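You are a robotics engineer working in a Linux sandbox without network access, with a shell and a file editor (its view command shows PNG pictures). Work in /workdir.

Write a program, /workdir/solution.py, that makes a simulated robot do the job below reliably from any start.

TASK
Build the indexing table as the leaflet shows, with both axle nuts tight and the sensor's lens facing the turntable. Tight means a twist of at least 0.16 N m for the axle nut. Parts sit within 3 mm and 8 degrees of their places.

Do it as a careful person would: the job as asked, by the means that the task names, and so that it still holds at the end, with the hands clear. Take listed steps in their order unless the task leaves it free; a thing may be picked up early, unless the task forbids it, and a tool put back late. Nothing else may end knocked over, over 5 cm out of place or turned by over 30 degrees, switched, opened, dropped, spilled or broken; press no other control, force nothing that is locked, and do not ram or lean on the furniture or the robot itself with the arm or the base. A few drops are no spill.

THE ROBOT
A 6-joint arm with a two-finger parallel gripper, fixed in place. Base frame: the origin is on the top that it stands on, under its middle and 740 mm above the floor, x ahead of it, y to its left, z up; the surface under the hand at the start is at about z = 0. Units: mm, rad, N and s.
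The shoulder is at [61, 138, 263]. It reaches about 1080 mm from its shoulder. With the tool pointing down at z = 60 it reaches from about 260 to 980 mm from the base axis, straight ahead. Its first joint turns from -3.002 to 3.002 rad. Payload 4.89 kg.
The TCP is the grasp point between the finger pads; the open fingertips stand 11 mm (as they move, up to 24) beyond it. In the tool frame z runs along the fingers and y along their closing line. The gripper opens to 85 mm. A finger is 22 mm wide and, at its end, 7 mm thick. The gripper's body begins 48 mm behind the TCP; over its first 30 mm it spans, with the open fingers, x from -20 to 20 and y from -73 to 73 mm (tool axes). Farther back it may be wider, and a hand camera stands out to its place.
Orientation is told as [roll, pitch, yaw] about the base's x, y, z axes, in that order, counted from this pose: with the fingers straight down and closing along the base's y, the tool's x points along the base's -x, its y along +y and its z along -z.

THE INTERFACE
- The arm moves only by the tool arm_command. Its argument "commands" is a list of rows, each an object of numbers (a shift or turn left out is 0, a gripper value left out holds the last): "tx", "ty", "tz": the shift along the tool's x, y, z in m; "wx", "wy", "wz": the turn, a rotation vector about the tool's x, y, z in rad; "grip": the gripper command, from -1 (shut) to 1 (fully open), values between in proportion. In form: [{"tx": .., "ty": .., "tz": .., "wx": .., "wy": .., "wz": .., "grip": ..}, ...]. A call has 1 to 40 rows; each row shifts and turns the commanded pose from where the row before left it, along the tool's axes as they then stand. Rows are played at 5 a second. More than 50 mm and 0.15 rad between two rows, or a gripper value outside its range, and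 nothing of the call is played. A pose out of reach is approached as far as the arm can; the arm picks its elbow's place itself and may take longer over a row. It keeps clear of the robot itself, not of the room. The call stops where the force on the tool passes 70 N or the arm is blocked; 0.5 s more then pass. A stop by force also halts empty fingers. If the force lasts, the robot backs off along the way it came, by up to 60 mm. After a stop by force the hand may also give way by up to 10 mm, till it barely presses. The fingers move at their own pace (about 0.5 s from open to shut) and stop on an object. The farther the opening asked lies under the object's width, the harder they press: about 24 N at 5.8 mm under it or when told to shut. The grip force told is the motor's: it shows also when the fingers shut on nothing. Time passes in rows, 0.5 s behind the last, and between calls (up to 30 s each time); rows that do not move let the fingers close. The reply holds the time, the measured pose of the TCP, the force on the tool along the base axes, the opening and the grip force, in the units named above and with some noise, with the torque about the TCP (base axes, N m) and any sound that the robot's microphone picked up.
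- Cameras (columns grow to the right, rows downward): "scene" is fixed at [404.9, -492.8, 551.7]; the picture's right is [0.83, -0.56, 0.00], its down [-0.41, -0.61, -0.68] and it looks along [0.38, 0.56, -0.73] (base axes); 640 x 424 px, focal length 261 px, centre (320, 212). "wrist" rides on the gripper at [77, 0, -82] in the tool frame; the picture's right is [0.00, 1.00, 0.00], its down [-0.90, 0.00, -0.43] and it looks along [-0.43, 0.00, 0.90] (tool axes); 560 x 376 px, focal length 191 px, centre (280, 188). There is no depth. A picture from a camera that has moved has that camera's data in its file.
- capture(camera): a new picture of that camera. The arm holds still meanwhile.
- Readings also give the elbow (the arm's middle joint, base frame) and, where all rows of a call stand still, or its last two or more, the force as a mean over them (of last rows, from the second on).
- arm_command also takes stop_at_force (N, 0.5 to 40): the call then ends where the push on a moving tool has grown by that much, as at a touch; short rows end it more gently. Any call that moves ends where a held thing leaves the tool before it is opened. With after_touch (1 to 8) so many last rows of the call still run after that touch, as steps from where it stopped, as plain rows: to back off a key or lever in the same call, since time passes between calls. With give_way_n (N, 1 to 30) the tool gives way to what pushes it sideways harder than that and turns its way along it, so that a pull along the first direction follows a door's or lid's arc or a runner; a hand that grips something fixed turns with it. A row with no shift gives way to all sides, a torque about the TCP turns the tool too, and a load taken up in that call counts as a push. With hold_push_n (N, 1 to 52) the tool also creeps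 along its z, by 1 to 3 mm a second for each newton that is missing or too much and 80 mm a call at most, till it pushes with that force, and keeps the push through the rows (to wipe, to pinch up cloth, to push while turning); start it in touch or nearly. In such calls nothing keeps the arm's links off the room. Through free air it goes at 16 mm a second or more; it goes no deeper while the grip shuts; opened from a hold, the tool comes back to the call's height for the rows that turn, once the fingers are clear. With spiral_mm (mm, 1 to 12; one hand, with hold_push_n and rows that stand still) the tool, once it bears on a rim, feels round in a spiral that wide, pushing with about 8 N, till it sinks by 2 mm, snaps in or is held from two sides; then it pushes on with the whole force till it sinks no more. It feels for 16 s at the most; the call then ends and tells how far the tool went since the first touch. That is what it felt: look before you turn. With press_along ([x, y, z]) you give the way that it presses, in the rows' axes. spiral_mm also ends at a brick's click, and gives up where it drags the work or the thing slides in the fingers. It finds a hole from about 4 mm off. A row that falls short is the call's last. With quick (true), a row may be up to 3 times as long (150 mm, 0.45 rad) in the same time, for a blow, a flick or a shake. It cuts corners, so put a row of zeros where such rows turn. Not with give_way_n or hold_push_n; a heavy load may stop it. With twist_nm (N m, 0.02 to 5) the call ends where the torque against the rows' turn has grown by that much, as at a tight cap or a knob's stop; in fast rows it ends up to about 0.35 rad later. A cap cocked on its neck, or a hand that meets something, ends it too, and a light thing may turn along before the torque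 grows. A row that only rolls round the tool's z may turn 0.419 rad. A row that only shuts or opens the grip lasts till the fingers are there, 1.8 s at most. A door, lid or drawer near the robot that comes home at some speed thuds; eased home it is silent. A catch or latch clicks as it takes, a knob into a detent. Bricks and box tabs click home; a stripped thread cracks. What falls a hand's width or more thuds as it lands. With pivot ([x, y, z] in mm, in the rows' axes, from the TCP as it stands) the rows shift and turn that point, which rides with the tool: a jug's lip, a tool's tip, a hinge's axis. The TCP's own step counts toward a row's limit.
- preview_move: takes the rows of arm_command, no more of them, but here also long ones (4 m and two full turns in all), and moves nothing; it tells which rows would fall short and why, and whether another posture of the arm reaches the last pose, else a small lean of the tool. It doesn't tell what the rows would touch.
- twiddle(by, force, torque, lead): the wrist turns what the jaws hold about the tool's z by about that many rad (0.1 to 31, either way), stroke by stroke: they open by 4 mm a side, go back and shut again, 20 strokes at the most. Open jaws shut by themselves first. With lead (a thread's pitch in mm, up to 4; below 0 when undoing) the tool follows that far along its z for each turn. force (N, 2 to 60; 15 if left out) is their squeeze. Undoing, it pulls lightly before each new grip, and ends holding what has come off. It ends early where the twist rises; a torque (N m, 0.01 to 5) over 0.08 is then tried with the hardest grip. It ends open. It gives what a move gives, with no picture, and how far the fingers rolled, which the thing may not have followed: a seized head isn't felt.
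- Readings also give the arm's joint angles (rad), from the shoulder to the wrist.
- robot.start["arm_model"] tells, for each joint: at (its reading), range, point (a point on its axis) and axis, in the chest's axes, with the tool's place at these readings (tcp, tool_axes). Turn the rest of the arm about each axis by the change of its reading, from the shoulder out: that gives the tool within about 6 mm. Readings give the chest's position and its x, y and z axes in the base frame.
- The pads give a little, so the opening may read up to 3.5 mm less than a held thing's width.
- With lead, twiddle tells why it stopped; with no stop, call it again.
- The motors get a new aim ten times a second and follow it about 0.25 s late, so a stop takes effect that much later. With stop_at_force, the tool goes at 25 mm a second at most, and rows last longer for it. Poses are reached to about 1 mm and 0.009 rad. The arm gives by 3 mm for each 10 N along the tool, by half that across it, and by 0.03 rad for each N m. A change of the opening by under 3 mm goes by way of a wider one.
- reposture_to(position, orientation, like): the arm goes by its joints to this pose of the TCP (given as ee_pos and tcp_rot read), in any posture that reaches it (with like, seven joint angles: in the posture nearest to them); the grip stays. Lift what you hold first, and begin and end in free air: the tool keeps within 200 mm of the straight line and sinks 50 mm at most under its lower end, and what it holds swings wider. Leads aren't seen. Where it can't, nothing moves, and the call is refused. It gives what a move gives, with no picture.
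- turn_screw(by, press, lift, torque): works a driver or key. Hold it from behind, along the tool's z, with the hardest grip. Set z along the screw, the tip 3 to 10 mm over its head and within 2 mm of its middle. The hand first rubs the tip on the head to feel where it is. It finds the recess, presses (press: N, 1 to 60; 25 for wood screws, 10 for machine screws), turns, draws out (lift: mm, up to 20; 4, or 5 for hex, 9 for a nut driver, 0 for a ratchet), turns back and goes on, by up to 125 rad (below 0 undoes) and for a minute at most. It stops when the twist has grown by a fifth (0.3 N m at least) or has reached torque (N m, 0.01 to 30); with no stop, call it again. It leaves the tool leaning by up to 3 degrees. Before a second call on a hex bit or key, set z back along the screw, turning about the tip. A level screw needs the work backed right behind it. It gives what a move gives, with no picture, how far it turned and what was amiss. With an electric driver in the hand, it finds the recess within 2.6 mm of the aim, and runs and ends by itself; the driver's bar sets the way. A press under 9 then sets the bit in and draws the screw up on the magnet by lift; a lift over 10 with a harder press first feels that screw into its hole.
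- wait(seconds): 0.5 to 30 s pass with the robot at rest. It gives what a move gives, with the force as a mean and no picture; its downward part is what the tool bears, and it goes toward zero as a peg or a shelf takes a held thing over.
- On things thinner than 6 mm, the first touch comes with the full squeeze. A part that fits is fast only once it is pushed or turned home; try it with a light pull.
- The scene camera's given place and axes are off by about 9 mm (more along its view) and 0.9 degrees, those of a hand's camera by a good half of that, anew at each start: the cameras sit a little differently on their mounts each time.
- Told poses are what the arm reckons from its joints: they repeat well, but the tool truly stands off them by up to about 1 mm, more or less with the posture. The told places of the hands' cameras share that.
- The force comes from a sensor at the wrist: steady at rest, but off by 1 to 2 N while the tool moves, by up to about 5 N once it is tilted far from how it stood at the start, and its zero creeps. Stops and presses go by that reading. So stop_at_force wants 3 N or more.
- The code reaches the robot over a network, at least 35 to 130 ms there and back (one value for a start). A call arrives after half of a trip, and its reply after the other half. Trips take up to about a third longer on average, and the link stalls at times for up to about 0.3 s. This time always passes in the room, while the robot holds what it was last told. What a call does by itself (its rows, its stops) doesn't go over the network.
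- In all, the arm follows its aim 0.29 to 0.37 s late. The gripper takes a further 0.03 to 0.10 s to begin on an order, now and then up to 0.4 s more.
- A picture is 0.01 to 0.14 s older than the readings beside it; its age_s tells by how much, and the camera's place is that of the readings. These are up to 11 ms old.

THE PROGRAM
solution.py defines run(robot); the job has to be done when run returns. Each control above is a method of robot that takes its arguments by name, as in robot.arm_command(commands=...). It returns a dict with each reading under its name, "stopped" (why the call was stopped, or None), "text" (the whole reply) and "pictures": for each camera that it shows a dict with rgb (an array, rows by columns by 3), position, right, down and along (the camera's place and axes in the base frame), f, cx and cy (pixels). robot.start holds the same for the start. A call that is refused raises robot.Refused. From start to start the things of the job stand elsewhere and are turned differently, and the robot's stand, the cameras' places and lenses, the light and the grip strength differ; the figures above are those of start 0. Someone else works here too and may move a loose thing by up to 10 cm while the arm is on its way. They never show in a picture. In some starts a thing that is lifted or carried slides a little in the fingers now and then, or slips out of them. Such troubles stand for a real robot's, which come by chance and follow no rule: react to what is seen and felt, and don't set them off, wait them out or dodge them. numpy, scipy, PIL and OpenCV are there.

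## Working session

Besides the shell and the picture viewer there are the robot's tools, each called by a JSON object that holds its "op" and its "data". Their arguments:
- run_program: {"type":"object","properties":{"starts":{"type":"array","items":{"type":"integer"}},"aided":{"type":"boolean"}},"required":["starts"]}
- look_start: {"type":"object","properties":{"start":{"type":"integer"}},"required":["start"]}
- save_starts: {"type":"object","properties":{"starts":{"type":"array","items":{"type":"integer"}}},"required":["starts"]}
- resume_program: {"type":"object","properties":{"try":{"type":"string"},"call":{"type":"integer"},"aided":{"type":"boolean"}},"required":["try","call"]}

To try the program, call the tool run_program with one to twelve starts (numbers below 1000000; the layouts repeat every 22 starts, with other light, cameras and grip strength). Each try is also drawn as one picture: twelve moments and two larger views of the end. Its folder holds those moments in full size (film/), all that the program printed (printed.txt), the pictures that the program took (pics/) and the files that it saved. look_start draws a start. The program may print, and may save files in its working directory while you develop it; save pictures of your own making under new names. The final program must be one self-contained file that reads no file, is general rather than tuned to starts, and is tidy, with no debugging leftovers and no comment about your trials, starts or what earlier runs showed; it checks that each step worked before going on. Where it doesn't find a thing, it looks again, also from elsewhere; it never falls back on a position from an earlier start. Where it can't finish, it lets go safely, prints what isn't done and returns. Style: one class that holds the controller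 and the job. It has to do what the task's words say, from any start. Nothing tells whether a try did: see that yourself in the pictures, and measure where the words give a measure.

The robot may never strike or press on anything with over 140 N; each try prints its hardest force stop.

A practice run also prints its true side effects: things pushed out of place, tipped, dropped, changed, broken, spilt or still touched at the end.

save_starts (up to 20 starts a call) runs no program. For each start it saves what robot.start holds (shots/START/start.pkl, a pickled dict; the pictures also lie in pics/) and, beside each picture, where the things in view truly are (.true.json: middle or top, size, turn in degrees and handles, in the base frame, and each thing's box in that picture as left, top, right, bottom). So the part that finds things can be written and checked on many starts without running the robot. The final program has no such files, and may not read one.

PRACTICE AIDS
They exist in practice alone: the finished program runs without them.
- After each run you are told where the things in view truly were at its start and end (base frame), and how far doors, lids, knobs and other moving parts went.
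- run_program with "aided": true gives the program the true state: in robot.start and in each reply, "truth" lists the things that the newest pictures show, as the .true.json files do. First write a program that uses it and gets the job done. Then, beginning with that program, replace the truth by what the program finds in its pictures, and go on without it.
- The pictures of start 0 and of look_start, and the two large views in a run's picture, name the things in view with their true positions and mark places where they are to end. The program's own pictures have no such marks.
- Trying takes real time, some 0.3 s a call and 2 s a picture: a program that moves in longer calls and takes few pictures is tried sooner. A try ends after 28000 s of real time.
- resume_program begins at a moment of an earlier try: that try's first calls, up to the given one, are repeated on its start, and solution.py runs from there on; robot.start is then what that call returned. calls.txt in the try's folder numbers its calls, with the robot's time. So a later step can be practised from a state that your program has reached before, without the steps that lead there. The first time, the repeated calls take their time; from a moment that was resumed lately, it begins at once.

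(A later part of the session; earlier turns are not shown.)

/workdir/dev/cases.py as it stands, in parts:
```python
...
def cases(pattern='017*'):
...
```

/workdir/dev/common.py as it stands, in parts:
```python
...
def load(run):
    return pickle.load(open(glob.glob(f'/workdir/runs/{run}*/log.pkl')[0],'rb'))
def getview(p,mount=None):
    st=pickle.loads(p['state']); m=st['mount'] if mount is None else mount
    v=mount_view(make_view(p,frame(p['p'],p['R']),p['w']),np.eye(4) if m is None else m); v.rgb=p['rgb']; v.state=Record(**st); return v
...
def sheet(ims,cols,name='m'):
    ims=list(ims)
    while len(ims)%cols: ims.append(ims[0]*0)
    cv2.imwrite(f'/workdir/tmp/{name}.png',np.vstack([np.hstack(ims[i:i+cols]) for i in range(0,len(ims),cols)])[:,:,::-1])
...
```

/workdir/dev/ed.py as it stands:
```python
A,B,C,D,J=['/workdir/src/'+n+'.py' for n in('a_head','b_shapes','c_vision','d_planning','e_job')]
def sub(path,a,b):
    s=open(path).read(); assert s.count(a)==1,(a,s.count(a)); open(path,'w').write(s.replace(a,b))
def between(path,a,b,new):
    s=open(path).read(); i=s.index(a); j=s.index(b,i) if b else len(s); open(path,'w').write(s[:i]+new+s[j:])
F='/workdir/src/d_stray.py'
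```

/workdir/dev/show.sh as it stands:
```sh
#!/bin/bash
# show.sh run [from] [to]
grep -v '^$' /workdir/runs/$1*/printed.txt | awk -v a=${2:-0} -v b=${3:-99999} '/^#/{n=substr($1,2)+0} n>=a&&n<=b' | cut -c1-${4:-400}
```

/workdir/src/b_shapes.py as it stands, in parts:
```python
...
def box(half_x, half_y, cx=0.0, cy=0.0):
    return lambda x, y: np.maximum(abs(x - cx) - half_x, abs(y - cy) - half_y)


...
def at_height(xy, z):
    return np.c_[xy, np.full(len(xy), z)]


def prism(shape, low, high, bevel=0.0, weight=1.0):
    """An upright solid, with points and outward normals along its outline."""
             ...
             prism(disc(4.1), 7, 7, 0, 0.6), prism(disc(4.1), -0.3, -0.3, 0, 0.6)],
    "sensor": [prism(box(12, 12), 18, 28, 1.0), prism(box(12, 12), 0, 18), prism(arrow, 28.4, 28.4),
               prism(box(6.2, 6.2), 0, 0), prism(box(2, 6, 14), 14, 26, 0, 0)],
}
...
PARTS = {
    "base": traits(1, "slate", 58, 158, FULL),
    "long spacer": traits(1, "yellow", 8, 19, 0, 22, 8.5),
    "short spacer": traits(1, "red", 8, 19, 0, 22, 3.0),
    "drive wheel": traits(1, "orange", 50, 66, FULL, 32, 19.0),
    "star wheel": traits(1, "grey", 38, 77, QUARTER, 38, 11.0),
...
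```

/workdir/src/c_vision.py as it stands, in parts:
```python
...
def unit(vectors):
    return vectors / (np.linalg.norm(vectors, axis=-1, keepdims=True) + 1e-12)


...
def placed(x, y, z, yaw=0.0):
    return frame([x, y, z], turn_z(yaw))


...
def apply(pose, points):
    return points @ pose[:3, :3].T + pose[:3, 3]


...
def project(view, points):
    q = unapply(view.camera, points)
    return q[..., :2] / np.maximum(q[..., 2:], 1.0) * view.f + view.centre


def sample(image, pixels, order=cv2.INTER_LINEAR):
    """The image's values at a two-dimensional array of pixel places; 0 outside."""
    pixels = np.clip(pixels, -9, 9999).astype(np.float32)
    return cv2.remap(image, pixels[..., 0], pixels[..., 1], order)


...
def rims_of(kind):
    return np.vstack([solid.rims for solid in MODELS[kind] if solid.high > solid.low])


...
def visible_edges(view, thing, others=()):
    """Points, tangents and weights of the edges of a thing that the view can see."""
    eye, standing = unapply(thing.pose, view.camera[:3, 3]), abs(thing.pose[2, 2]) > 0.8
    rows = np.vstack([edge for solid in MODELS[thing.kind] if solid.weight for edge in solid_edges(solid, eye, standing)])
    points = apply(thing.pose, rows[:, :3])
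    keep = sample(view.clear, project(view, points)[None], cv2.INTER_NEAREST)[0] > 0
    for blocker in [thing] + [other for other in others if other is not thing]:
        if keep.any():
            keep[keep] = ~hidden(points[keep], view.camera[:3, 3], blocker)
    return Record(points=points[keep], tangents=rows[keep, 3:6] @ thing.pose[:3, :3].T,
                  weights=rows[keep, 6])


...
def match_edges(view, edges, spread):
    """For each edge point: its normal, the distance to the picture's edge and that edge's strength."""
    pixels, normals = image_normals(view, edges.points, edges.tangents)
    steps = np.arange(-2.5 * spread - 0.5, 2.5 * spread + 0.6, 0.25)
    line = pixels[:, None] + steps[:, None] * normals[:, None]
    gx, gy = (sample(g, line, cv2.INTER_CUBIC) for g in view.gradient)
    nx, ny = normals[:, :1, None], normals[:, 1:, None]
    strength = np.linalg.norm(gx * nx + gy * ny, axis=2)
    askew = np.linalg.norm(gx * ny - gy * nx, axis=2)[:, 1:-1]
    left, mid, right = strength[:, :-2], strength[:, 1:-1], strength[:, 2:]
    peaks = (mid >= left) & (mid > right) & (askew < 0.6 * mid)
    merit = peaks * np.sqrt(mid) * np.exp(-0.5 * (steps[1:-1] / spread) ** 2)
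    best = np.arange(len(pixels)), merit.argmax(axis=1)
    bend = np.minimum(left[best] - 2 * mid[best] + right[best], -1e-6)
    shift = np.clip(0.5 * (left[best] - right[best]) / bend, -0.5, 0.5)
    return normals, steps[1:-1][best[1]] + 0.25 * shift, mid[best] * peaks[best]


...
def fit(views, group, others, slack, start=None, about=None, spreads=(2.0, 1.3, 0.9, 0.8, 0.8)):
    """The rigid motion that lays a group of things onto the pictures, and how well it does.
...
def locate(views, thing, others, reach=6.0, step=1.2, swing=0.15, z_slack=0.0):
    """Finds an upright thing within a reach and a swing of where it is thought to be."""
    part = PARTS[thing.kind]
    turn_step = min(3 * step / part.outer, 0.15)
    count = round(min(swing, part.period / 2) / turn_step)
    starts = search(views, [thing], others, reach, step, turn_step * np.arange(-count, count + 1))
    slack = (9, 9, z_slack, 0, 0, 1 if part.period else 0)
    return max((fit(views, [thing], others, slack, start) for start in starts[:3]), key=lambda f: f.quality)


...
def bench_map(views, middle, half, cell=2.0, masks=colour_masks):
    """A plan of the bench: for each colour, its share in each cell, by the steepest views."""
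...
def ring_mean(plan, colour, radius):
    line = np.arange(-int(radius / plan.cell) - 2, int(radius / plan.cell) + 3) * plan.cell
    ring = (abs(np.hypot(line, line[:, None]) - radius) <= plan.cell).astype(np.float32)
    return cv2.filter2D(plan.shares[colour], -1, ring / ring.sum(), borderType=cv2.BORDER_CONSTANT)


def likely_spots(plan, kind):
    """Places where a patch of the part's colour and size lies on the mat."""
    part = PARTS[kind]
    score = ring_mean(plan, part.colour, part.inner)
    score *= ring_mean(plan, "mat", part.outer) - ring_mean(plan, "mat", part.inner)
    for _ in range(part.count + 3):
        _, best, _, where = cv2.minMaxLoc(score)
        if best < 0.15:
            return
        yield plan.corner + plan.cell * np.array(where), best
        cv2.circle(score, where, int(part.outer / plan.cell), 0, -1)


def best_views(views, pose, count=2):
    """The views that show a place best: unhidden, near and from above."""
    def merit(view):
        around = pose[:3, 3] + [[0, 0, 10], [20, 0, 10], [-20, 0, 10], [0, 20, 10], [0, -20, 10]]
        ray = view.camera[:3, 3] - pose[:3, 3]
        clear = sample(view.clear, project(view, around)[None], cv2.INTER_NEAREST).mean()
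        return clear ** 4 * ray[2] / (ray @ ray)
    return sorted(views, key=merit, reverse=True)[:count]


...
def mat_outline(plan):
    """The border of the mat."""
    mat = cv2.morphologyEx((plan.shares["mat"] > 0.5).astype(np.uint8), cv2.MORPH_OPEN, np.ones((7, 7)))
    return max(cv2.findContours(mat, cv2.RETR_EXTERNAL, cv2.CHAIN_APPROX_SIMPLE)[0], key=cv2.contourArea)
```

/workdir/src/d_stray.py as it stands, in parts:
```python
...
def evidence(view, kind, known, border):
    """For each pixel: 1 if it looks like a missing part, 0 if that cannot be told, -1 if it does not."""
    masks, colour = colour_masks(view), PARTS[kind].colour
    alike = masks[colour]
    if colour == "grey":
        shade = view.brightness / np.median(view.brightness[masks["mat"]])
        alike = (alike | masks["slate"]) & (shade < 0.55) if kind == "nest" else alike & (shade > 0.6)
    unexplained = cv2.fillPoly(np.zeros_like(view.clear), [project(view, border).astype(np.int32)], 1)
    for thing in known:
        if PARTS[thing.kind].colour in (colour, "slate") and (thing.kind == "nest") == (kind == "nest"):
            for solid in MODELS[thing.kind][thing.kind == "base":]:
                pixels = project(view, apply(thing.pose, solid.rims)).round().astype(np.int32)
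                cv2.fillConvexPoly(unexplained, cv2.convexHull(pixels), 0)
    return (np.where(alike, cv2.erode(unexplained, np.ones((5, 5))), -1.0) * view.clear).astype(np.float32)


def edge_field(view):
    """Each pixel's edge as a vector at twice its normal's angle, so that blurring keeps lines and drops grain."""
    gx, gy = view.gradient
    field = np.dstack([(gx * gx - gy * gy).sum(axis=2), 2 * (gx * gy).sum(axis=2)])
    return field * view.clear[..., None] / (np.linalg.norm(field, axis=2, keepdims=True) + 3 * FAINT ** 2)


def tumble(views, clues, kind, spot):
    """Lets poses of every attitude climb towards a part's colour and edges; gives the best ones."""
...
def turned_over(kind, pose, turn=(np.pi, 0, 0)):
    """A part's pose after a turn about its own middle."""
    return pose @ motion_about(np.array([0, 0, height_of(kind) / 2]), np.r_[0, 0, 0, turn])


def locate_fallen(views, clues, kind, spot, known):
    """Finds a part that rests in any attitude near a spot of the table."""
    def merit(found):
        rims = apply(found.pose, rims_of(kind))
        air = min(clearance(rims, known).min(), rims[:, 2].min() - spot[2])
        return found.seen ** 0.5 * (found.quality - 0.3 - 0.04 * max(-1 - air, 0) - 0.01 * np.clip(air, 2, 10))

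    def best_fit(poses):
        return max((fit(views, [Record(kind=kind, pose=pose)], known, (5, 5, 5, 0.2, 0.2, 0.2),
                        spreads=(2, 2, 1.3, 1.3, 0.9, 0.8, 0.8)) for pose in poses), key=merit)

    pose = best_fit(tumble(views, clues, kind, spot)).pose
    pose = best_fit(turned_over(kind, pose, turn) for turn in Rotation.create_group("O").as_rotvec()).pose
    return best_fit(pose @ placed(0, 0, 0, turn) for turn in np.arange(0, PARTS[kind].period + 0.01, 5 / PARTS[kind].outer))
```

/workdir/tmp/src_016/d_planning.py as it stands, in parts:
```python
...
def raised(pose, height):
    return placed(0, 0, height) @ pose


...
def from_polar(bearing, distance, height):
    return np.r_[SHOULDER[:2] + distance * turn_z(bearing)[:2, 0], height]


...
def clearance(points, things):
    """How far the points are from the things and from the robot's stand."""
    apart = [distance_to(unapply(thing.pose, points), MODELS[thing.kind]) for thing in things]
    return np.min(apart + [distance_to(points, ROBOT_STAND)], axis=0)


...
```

View /workdir/tmp/m.png

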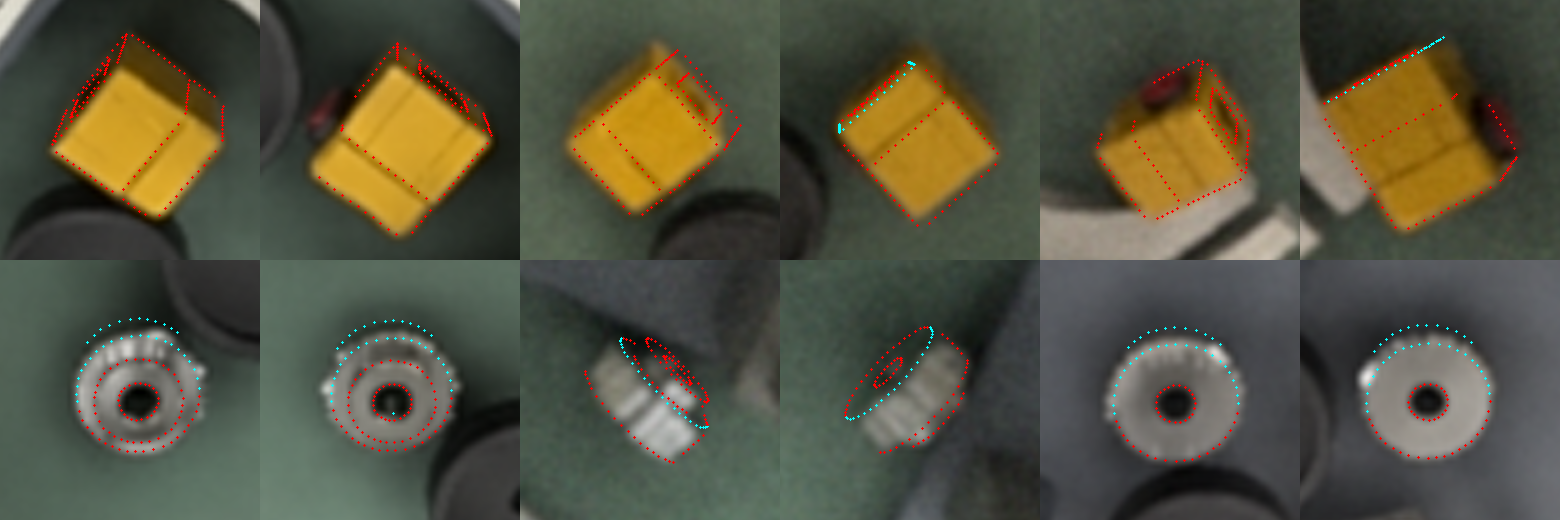

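```bash
cd /workdir && python - <<'E'
exec(open('dev/ed.py').read())
sub(B,'prism(box(12, 12), 18, 28, 1.0), prism(box(12, 12), 0, 18)','prism(box(12, 12), 19.3, 28, 1.0), prism(box(12, 12), 0, 17.3)')
sub(C,'''    keep = sample(view.clear, project(view, points)[None], cv2.INTER_NEAREST)[0] > 0
''','''    shadowed = points[:, 2] < points[:, 2].min() + (0 if standing else 7)
    keep = (sample(view.clear, project(view, points)[None], cv2.INTER_NEAREST)[0] > 0) & ~shadowed
''')
sub(F,'0.04 * max(-1 - air, 0)','0.08 * max(-1 - air, 0)')
sub(F,'''def edge_field''','''def fallen_spots(views, clue_of, kind, middle):
    """The places where a patch of a missing part's colour and size lies unexplained; best first."""
    plan = bench_map(views, middle, 600, masks=lambda view: {kind: np.maximum(clue_of(view), 0)})
    size = PARTS[kind].inner / plan.cell
    score = cv2.GaussianBlur(plan.shares[kind], (0, 0), 0.7 * size)
    score -= 0.7 * cv2.GaussianBlur(plan.shares[kind], (0, 0), 2 * size)
    return [spot for spot, _ in peaks(plan, score, 3, PARTS[kind].outer + 20, 0.05)]


def edge_field''')
between(C,'def likely_spots','def best_views','''def peaks(plan, score, count, apart, least):
    """The places and heights of a score's highest peaks over the plan."""
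    for _ in range(count):
        _, best, _, where = cv2.minMaxLoc(score)
        if best < least:
            return
        yield plan.corner + plan.cell * np.array(where), best
        cv2.circle(score, where, int(apart / plan.cell), 0, -1)


def likely_spots(plan, kind):
    """Places where a patch of the part's colour and size lies on the mat."""
    part = PARTS[kind]
    score = ring_mean(plan, part.colour, part.inner)
    score *= ring_mean(plan, "mat", part.outer) - ring_mean(plan, "mat", part.inner)
    return peaks(plan, score, part.count + 3, part.outer, 0.15)


''')
sub(C,'''    peaks = (mid >= left) & (mid > right) & (askew < 0.6 * mid)
    merit = peaks *''','''    crests = (mid >= left) & (mid > right) & (askew < 0.6 * mid)
    merit = crests *''')
sub(C,'mid[best] * peaks[best]','mid[best] * crests[best]')
E
cat > dev/spoteval.py <<'E'
exec(open('/workdir/dev/common.py').read())
C=pickle.load(open('/workdir/tmp/cases.pkl','rb')); out=[]
for i,c in enumerate(C):
    O=[getview(p) for p in c.over]; st=O[0].state; known=st.built+st.loose; mid=from_polar(st.bearing,520,0)
    plan=bench_map(O,mid,600); border=at_height(plan.corner+plan.cell*mat_outline(plan)[:,0],10)
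    S=fallen_spots(O,lambda v:evidence(v,c.kind,known,border),c.kind,mid)
    out.append(f"{i} {c.kind[:5]} {[int(np.hypot(*(s-c.at[:2]))) for s in S]}")
print('; '.join(out))
E
export OMP_NUM_THREADS=1; python dev/spoteval.py; python dev/strayeval.py 3 4 8 11 13 17 23 29 36 39 42 44 51 55 62 61
```

```text
0 drive [3, 83, 89]; 1 nest [0, 414, 431]; 2 star  [1, 425]; 3 nut [1, 145, 108]; 4 nut [321, 283, 239]; 5 turnt [18, 120, 88]; 6 nest [0, 136, 161]; 7 hand  []; 8 senso [2]; 9 nest [7, 226, 269]; 10 nest [0, 274, 223]; 11 nut [8, 134, 164]; 12 nut [0, 109, 98]; 13 senso []; 14 drive [3, 82, 85]; 15 hand  [4]; 16 nut [5, 466, 449]; 17 senso [4]; 18 nest [1, 246, 165]; 19 drive [8, 81]; 20 nest [74, 270, 103]; 21 nest [131, 135, 4]; 22 nut [2, 353, 352]; 23 senso [17, 51]; 24 turnt [1, 102, 103]; 25 star  [39, 471, 83]; 26 nut [320, 152, 345]; 27 drive [0, 85, 85]; 28 nest [3, 324, 267]; 29 senso []; 30 nut [180, 451, 397]; 31 nest [44, 6, 142]; 32 star  [1, 523]; 33 turnt [578]; 34 hand  [2]; 35 nut [277, 161, 305]; 36 senso [4]; 37 nest [6, 266, 222]; 38 nest [2, 126, 182]; 39 nut [4, 430, 429]; 40 drive [6, 92, 79]; 41 star  []; 42 senso [3]; 43 hand  [1]; 44 nut [1, 130, 241]; 45 nest [207, 322]; 46 nest [254, 394]; 47 turnt []; 48 nest [5, 112, 126]; 49 nut [1, 86, 631]; 50 nest [81, 197, 211]; 51 senso [2]; 52 turnt [11, 99, 109]; 53 nest [2, 213, 180]; 54 nest [0, 220, 170]; 55 nut [3, 321, 152]; 56 long  [2]; 57 star  [2, 445]; 58 nest [1, 287, 112]; 59 nest [4, 90, 199]; 60 short [8]; 61 turnt [12, 252, 114]; 62 senso [3]; 63 drive [7, 80, 80]; 64 nut [5, 233, 233]
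8 sensor q0.52 n388 d4.5 tilt 97/90 9s
13 sensor q0.59 n423 d2.8 tilt 99/90 8s
17 sensor q0.33 n437 d5.5 tilt 91/90 9s
44 nut q0.40 n298 d3.2 tilt 75/90 6s
ok 12 of 16 q [0.56 0.6  0.65 0.65 0.69 0.69 0.74 0.76 0.79 0.84] dt [0.28 0.32 0.32 0.69 0.82 1.38 1.87 1.95 4.04 4.35]
```

```bash
cd /workdir && cp tmp/m.png tmp/m1.png && cat > dev/spoteval.py <<'E'
exec(open('/workdir/dev/common.py').read())
C=pickle.load(open('/workdir/tmp/cases.pkl','rb')); out=[]; BB={}; ims=[]
for i,c in enumerate(C):
    O=[getview(p) for p in c.over]; st=O[0].state; known=st.built+st.loose; mid=from_polar(st.bearing,520,0); r=c.name.split('/')[0]
    if r not in BB:
        plan=bench_map([getview(p,st.mount) for p in pickle.load(open(f'runs/017_start{r}/log.pkl','rb'))[:10]],mid,600); BB[r]=at_height(plan.corner+plan.cell*mat_outline(plan)[:,0],10)
    S=fallen_spots(O,lambda v:evidence(v,c.kind,known,BB[r]),c.kind,mid); D=[int(np.hypot(*(s-c.at[:2]))) for s in S]
    if not D or D[0]>25:
        out.append(f"{i} {c.kind[:5]} {D}"); v=best_views(O,placed(*c.at),1)[0]; e=evidence(v,c.kind,known,BB[r]); im=v.rgb.copy(); im[e>0]=(255,0,255)
        cv2.polylines(im,[project(v,BB[r]).astype('int32')],True,(0,255,255)); cv2.circle(im,tuple(project(v,c.at[None])[0].astype(int).tolist()),25,(255,0,0)); cv2.putText(im,str(i),(5,30),0,1,(255,255,0),2); ims.append(cv2.resize(im,(373,250),interpolation=cv2.INTER_AREA))
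print('; '.join(out)); sheet(ims,4)
E
python dev/spoteval.py; python - <<'E'
import cv2,numpy as np
a=cv2.imread('/workdir/tmp/m.png'); b=cv2.imread('/workdir/tmp/m1.png'); cv2.imwrite('/workdir/tmp/m.png',np.vstack([a,np.pad(b,((0,0),(0,a.shape[1]-b.shape[1]),(0,0)))]))
E
```

```text
4 nut [321, 283, 239]; 7 hand  []; 20 nest [74, 270, 103]; 21 nest [131, 135, 4]; 25 star  [39, 471, 83]; 26 nut [320, 152, 345]; 31 nest [44, 6, 142]; 35 nut [277, 161, 306]; 45 nest [40, 207, 322]; 50 nest [81, 197, 211]
```

View /workdir/tmp/m.png

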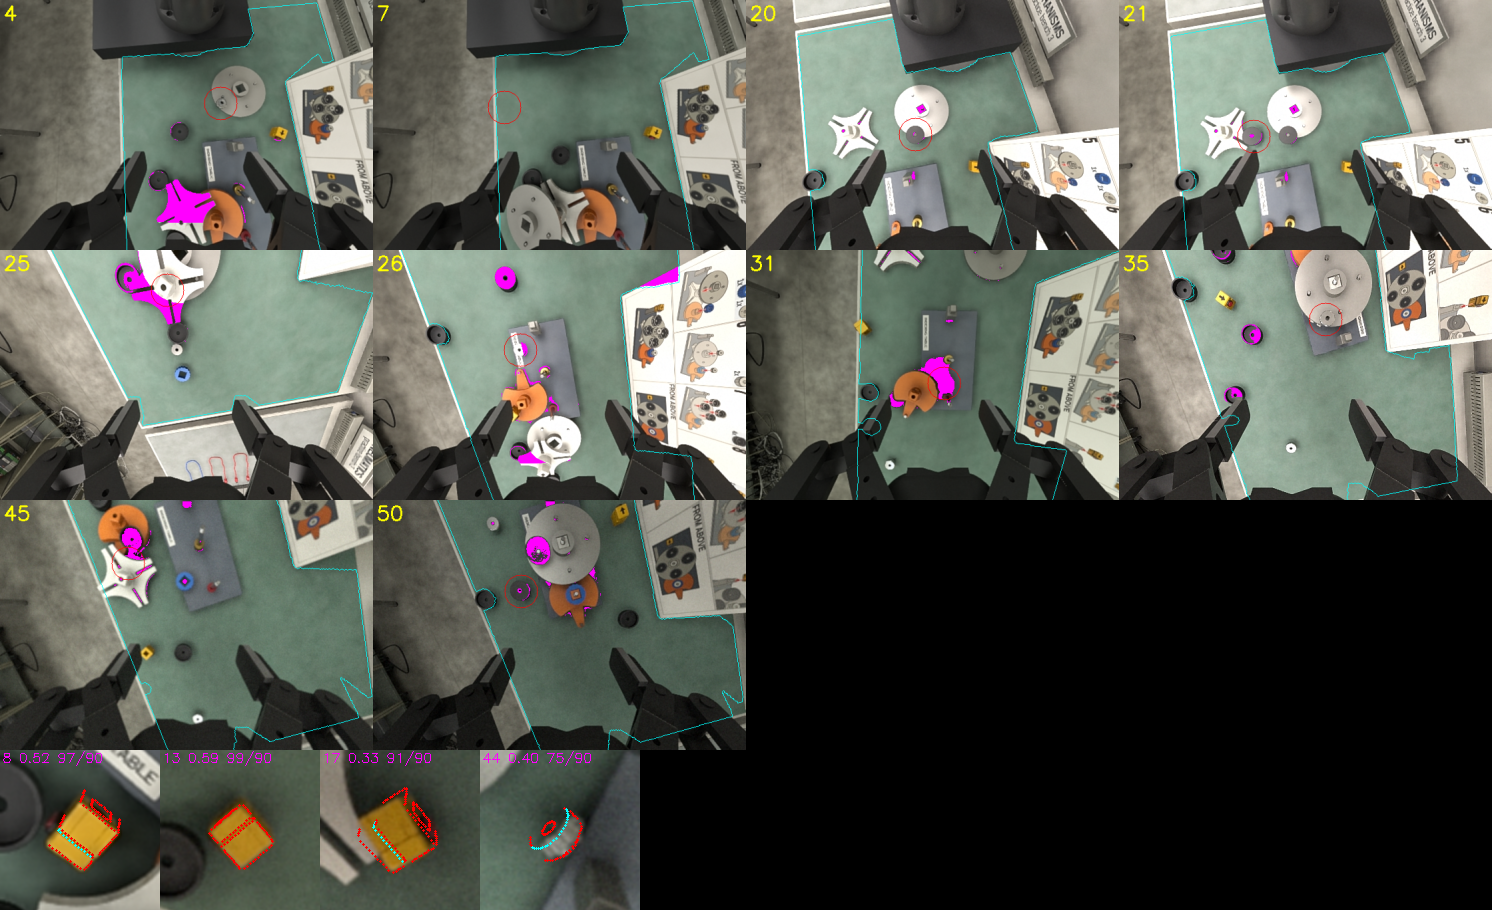

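```bash
cd /workdir && python - <<'E'
exec(open('dev/ed.py').read())
sub(F,'''(alike | masks["slate"]) & (shade < 0.55) if''','''alike & (shade < 0.8) | masks["slate"] & (shade < 0.5) if''')
sub(B,'prism(box(2, 6, 14), 14, 26, 0, 0)','prism(box(2, 6, 14), 14, 26, 0, 0.2)')
sub(C,'''    return max((fit(views, [thing], others, slack, start) for start in starts[:3]), key=lambda f: f.quality)''',
'''    level = placed(*thing.pose[:3, 3])
    return max((fit(views, [thing], others, slack, start, level) for start in starts[:3]), key=lambda f: f.quality)''')
between(F,'def locate_fallen',None,'''def laid_flat(kind, pose, level):
    """The pose that a part takes as it drops onto its nearest face."""
    axis = pose[:3, abs(pose[2, :3]).argmax()]
    turn = unit(np.cross(axis, [0, 0, axis[2]])) * np.arccos(min(abs(axis[2]), 1.0))
    pose = turned_over(kind, pose, turn @ pose[:3, :3])
    return raised(pose, level - apply(pose, rims_of(kind))[:, 2].min())


def locate_fallen(views, clues, kind, spot, known):
    """Finds a part that rests in any attitude near a spot of the table; flat on the table is the likeliest."""
    def fits(pose):
        flat = laid_flat(kind, pose, spot[2])
        yield fit(views, [Record(kind=kind, pose=flat)], known, (5, 5, 0.2, 0, 0, 0.2), about=placed(*flat[:3, 3])), 0.1
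        free = fit(views, [Record(kind=kind, pose=pose)], known, (5, 5, 5, 0.2, 0.2, 0.2))
        rims = apply(free.pose, rims_of(kind))
        air = min(clearance(rims, known).min(), rims[:, 2].min() - spot[2])
        yield free, np.interp(air, (-11, -1, 2, 10), (-0.8, 0, 0, -0.08))

    def best_fit(poses):
        return max((each for pose in poses for each in fits(pose)),
                   key=lambda each: each[0].seen ** 0.5 * (each[0].quality + each[1] - 0.3))[0]

    part = PARTS[kind]
    pose = best_fit(tumble(views, clues, kind, spot)).pose
    pose = best_fit(turned_over(kind, pose, turn) for turn in Rotation.create_group("O").as_rotvec()).pose
    return best_fit(pose @ placed(0, 0, 0, turn) for turn in np.arange(0, part.period + 0.01, 5 / part.outer))
''')
E
time OMP_NUM_THREADS=1 python dev/strayeval.py
```

```text
14 drive wheel q0.53 n501 d8.8 tilt 4/4 21s
16 nut q0.26 n221 d10.0 tilt 90/167 6s
30 nut q0.20 n252 d29.8 tilt 90/0 6s
44 nut q0.39 n280 d3.4 tilt 75/90 7s
45 nest q0.64 n404 d55.1 tilt 11/0 7s
64 nut q0.31 n266 d44.0 tilt 90/0 6s
ok 58 of 64 q [0.37 0.49 0.5  0.61 0.62 0.65 0.66 0.67 0.68 0.68] dt [0.97 1.08 1.24 1.31 1.57 1.84 2.35 3.75 3.99 5.06]
real	5m6.973s
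user	9m46.739s
sys	0m11.421s
```

View /workdir/tmp/m.png

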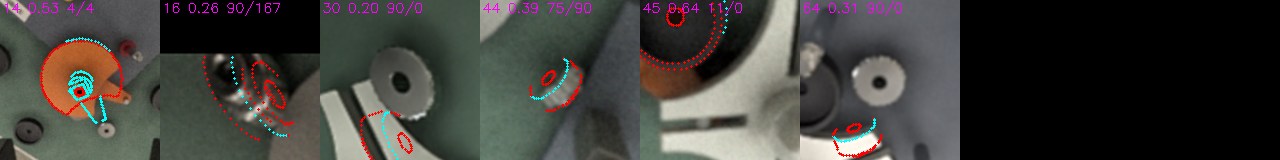

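```bash
cd /workdir && for d in runs/017*; do grep -v '^$' $d/printed.txt | grep -v PIC | grep -B2 'EXP fail \(a pose\|the arm\|the turnt\)' | cut -c1-230 | sed "s/^/${d:14} /"; done
```

```text
1     FIT pick turntable q0.85 n125 [23.59 231.76 -1.49 y18.7 t0.0] d[ 0.77 -0.04 -0.  ] dy0.1 TRUE [23.00 233.00 0.00 y108.0 t0.0] 0
1 #128 t225 go<pick<DEVMAIN n5  p[23.2, 233.5, 57.0] r[-0.002, 0.299, 1.711] F[1.5, -0.5, 0.7] M-0.07 w0.0 g30.6 stopped in row 5: the held thing left the tool; the commanded pose is 
1 EXP fail the turntable has slipped out of the fingers
13 #146 t281 follow<travel<pick n21  p[320.6, 192.6, 143.9] r[-0.005, 0.005, -2.854] F[-0.4, -0.6, -0.1] M0.0 w85.2 g0.3 
13     TEXT moment: [0.08, -0.08, 0.0] | out of reach, approached as far as the arm can: row 1 (row 1: joint 6 at its end (1 is at the shoulder); short by 10.0 mm and 0.017 rad) | joints allow a turn about the tool's z of: [0.0, -6.1
13 EXP fail the arm did not get to its goal
13 --
13 #206 t397 follow<travel<pick n10  p[166.1, 60.0, 130.9] r[0.002, 0.839, 0.595] F[-2.3, 0.7, -0.4] M0.13 w45.3 g0.0 
13     TEXT moment: [-0.16, -0.2, 0.13] | out of reach, approached as far as the arm can: row 1 (row 1: the arm would meet the robot's body; short by 19.0 mm and 0.0 rad) | joints allow a turn about the tool's z of: [0.349, 0.0]
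13 EXP fail the arm did not get to its goal
13 #207 t398 follow<travel<pick n8  p[166.1, 60.0, 130.8] r[0.002, 0.839, 0.595] F[-2.6, 0.7, -0.1] M0.16 w45.3 g0.0 
13     TEXT moment: [-0.13, -0.26, 0.16] | out of reach, approached as far as the arm can: row 1 (row 1: the arm would meet the robot's body; short by 19.0 mm and 0.0 rad) | joints allow a turn about the tool's z of: [0.349, 0.0]
13 EXP fail the arm did not get to its goal
18 #171 t324 follow<travel<pick n37  p[381.4, -7.4, 144.7] r[-0.009, 0.002, 2.764] F[-0.7, 0.4, 0.1] M-0.02 w85.1 g0.1 
18     TEXT moment: [-0.07, -0.09, -0.02] | out of reach, approached as far as the arm can: row 1 (row 1: joint 6 at its end (1 is at the shoulder); short by 10.0 mm and 0.017 rad) | joints allow a turn about the tool's z of: [0.0, -
18 EXP fail the arm did not get to its goal
4 #152 t286 follow<travel<look_from n11  p[218.0, 474.3, 238.6] r[0.002, 0.297, 1.251] F[-0.5, 0.2, -1.8] M0.05 w85.3 g0.1 
4 #154 t288 follow<travel<look_from n7  p[164.8, 312.8, 240.1] r[-0.002, 0.595, 1.248] F[-0.1, 1.4, -2.4] M0.08 w85.3 g0.0 
4 EXP fail a pose is out of reach
6 #178 t314 follow<travel<look_from n11  p[70.1, 499.5, 239.1] r[-0.002, 0.295, 1.548] F[0.8, -1.0, -0.6] M-0.07 w85.0 g0.1 
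6 #180 t317 follow<travel<look_from n7  p[66.9, 329.7, 240.5] r[-0.005, 0.6, 1.545] F[1.9, -1.7, -0.7] M-0.22 w85.0 g0.0 
6 EXP fail a pose is out of reach
7 #95 t182 follow<travel<look_from n11  p[559.9, -1.1, 239.0] r[0.004, 0.295, 0.002] F[0.6, 0.5, 0.6] M0.07 w84.7 g0.1 
7 #97 t184 follow<travel<look_from n7  p[389.6, -0.2, 241.0] r[-0.003, 0.6, -0.005] F[0.7, 0.1, 0.9] M0.1 w84.7 g0.0 
7 EXP fail a pose is out of reach
```

```bash
cd /workdir && dev/show.sh 017_start13 138 146 170 | grep '^#.* t'; dev/show.sh 017_start18 163 171 170 | grep '^#.* t'; grep -h 'joint 6 at' runs/017_start13/printed.txt | cut -c1-500; grep -l 'out of reach' runs/01[2346]*/printed.txt
```

```text
#138 t264 follow<travel<look_from n19  p[306.2, 186.4, 132.7] r[-0.002, -0.002, -1.756] F[-0.2, -0.2, 0.3] M0.01 w85.2 g0.0 
#140 t267 follow<travel<look_from n14  p[307.8, 187.1, 130.7] r[-0.002, -0.001, -0.15] F[-0.1, -0.4, 0.1] M0.0 w85.2 g0.0 
#142 t271 follow<travel<look_from n15  p[306.6, 186.1, 131.9] r[0.0, -0.002, 1.447] F[0.2, -0.1, 0.5] M0.0 w85.2 g0.0 
#144 t278 follow<travel<look_from n36  p[309.5, 187.2, 131.9] r[0.002, 0.002, -2.864] F[-0.5, -0.2, 0.1] M-0.01 w85.2 g0.1 
#146 t281 follow<travel<pick n21  p[320.6, 192.6, 143.9] r[-0.005, 0.005, -2.854] F[-0.4, -0.6, -0.1] M0.0 w85.2 g0.3 
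#163 t306 follow<travel<look_from n24  p[367.5, -3.8, 131.9] r[0.002, 0.0, -2.414] F[0.1, -0.2, 0.1] M-0.01 w85.1 g0.0 
#165 t310 follow<travel<look_from n14  p[368.2, -4.8, 132.1] r[0.0, 0.002, -0.811] F[0.3, 0.2, 0.1] M-0.01 w85.1 g0.1 
#167 t313 follow<travel<look_from n15  p[369.3, -4.5, 131.5] r[0.002, 0.002, 0.787] F[-0.1, 0.4, 0.4] M-0.02 w85.1 g0.1 
#169 t321 follow<travel<look_from n37  p[368.4, -4.7, 132.3] r[0.0, -0.002, 2.754] F[-0.1, 0.4, 0.3] M-0.01 w85.1 g0.1 
#171 t324 follow<travel<pick n37  p[381.4, -7.4, 144.7] r[-0.009, 0.002, 2.764] F[-0.7, 0.4, 0.1] M-0.02 w85.1 g0.1 
    TEXT moment: [0.0, -0.09, -0.01] | out of reach, approached as far as the arm can: row 32 (row 32: joint 6 at its end (1 is at the shoulder); short by 1.0 mm and 0.105 rad) | joints allow a turn about the tool's z of: [0.0, -6.109]
    TEXT moment: [0.08, -0.08, 0.0] | out of reach, approached as far as the arm can: row 1 (row 1: joint 6 at its end (1 is at the shoulder); short by 10.0 mm and 0.017 rad) | joints allow a turn about the tool's z of: [0.0, -6.109]
```

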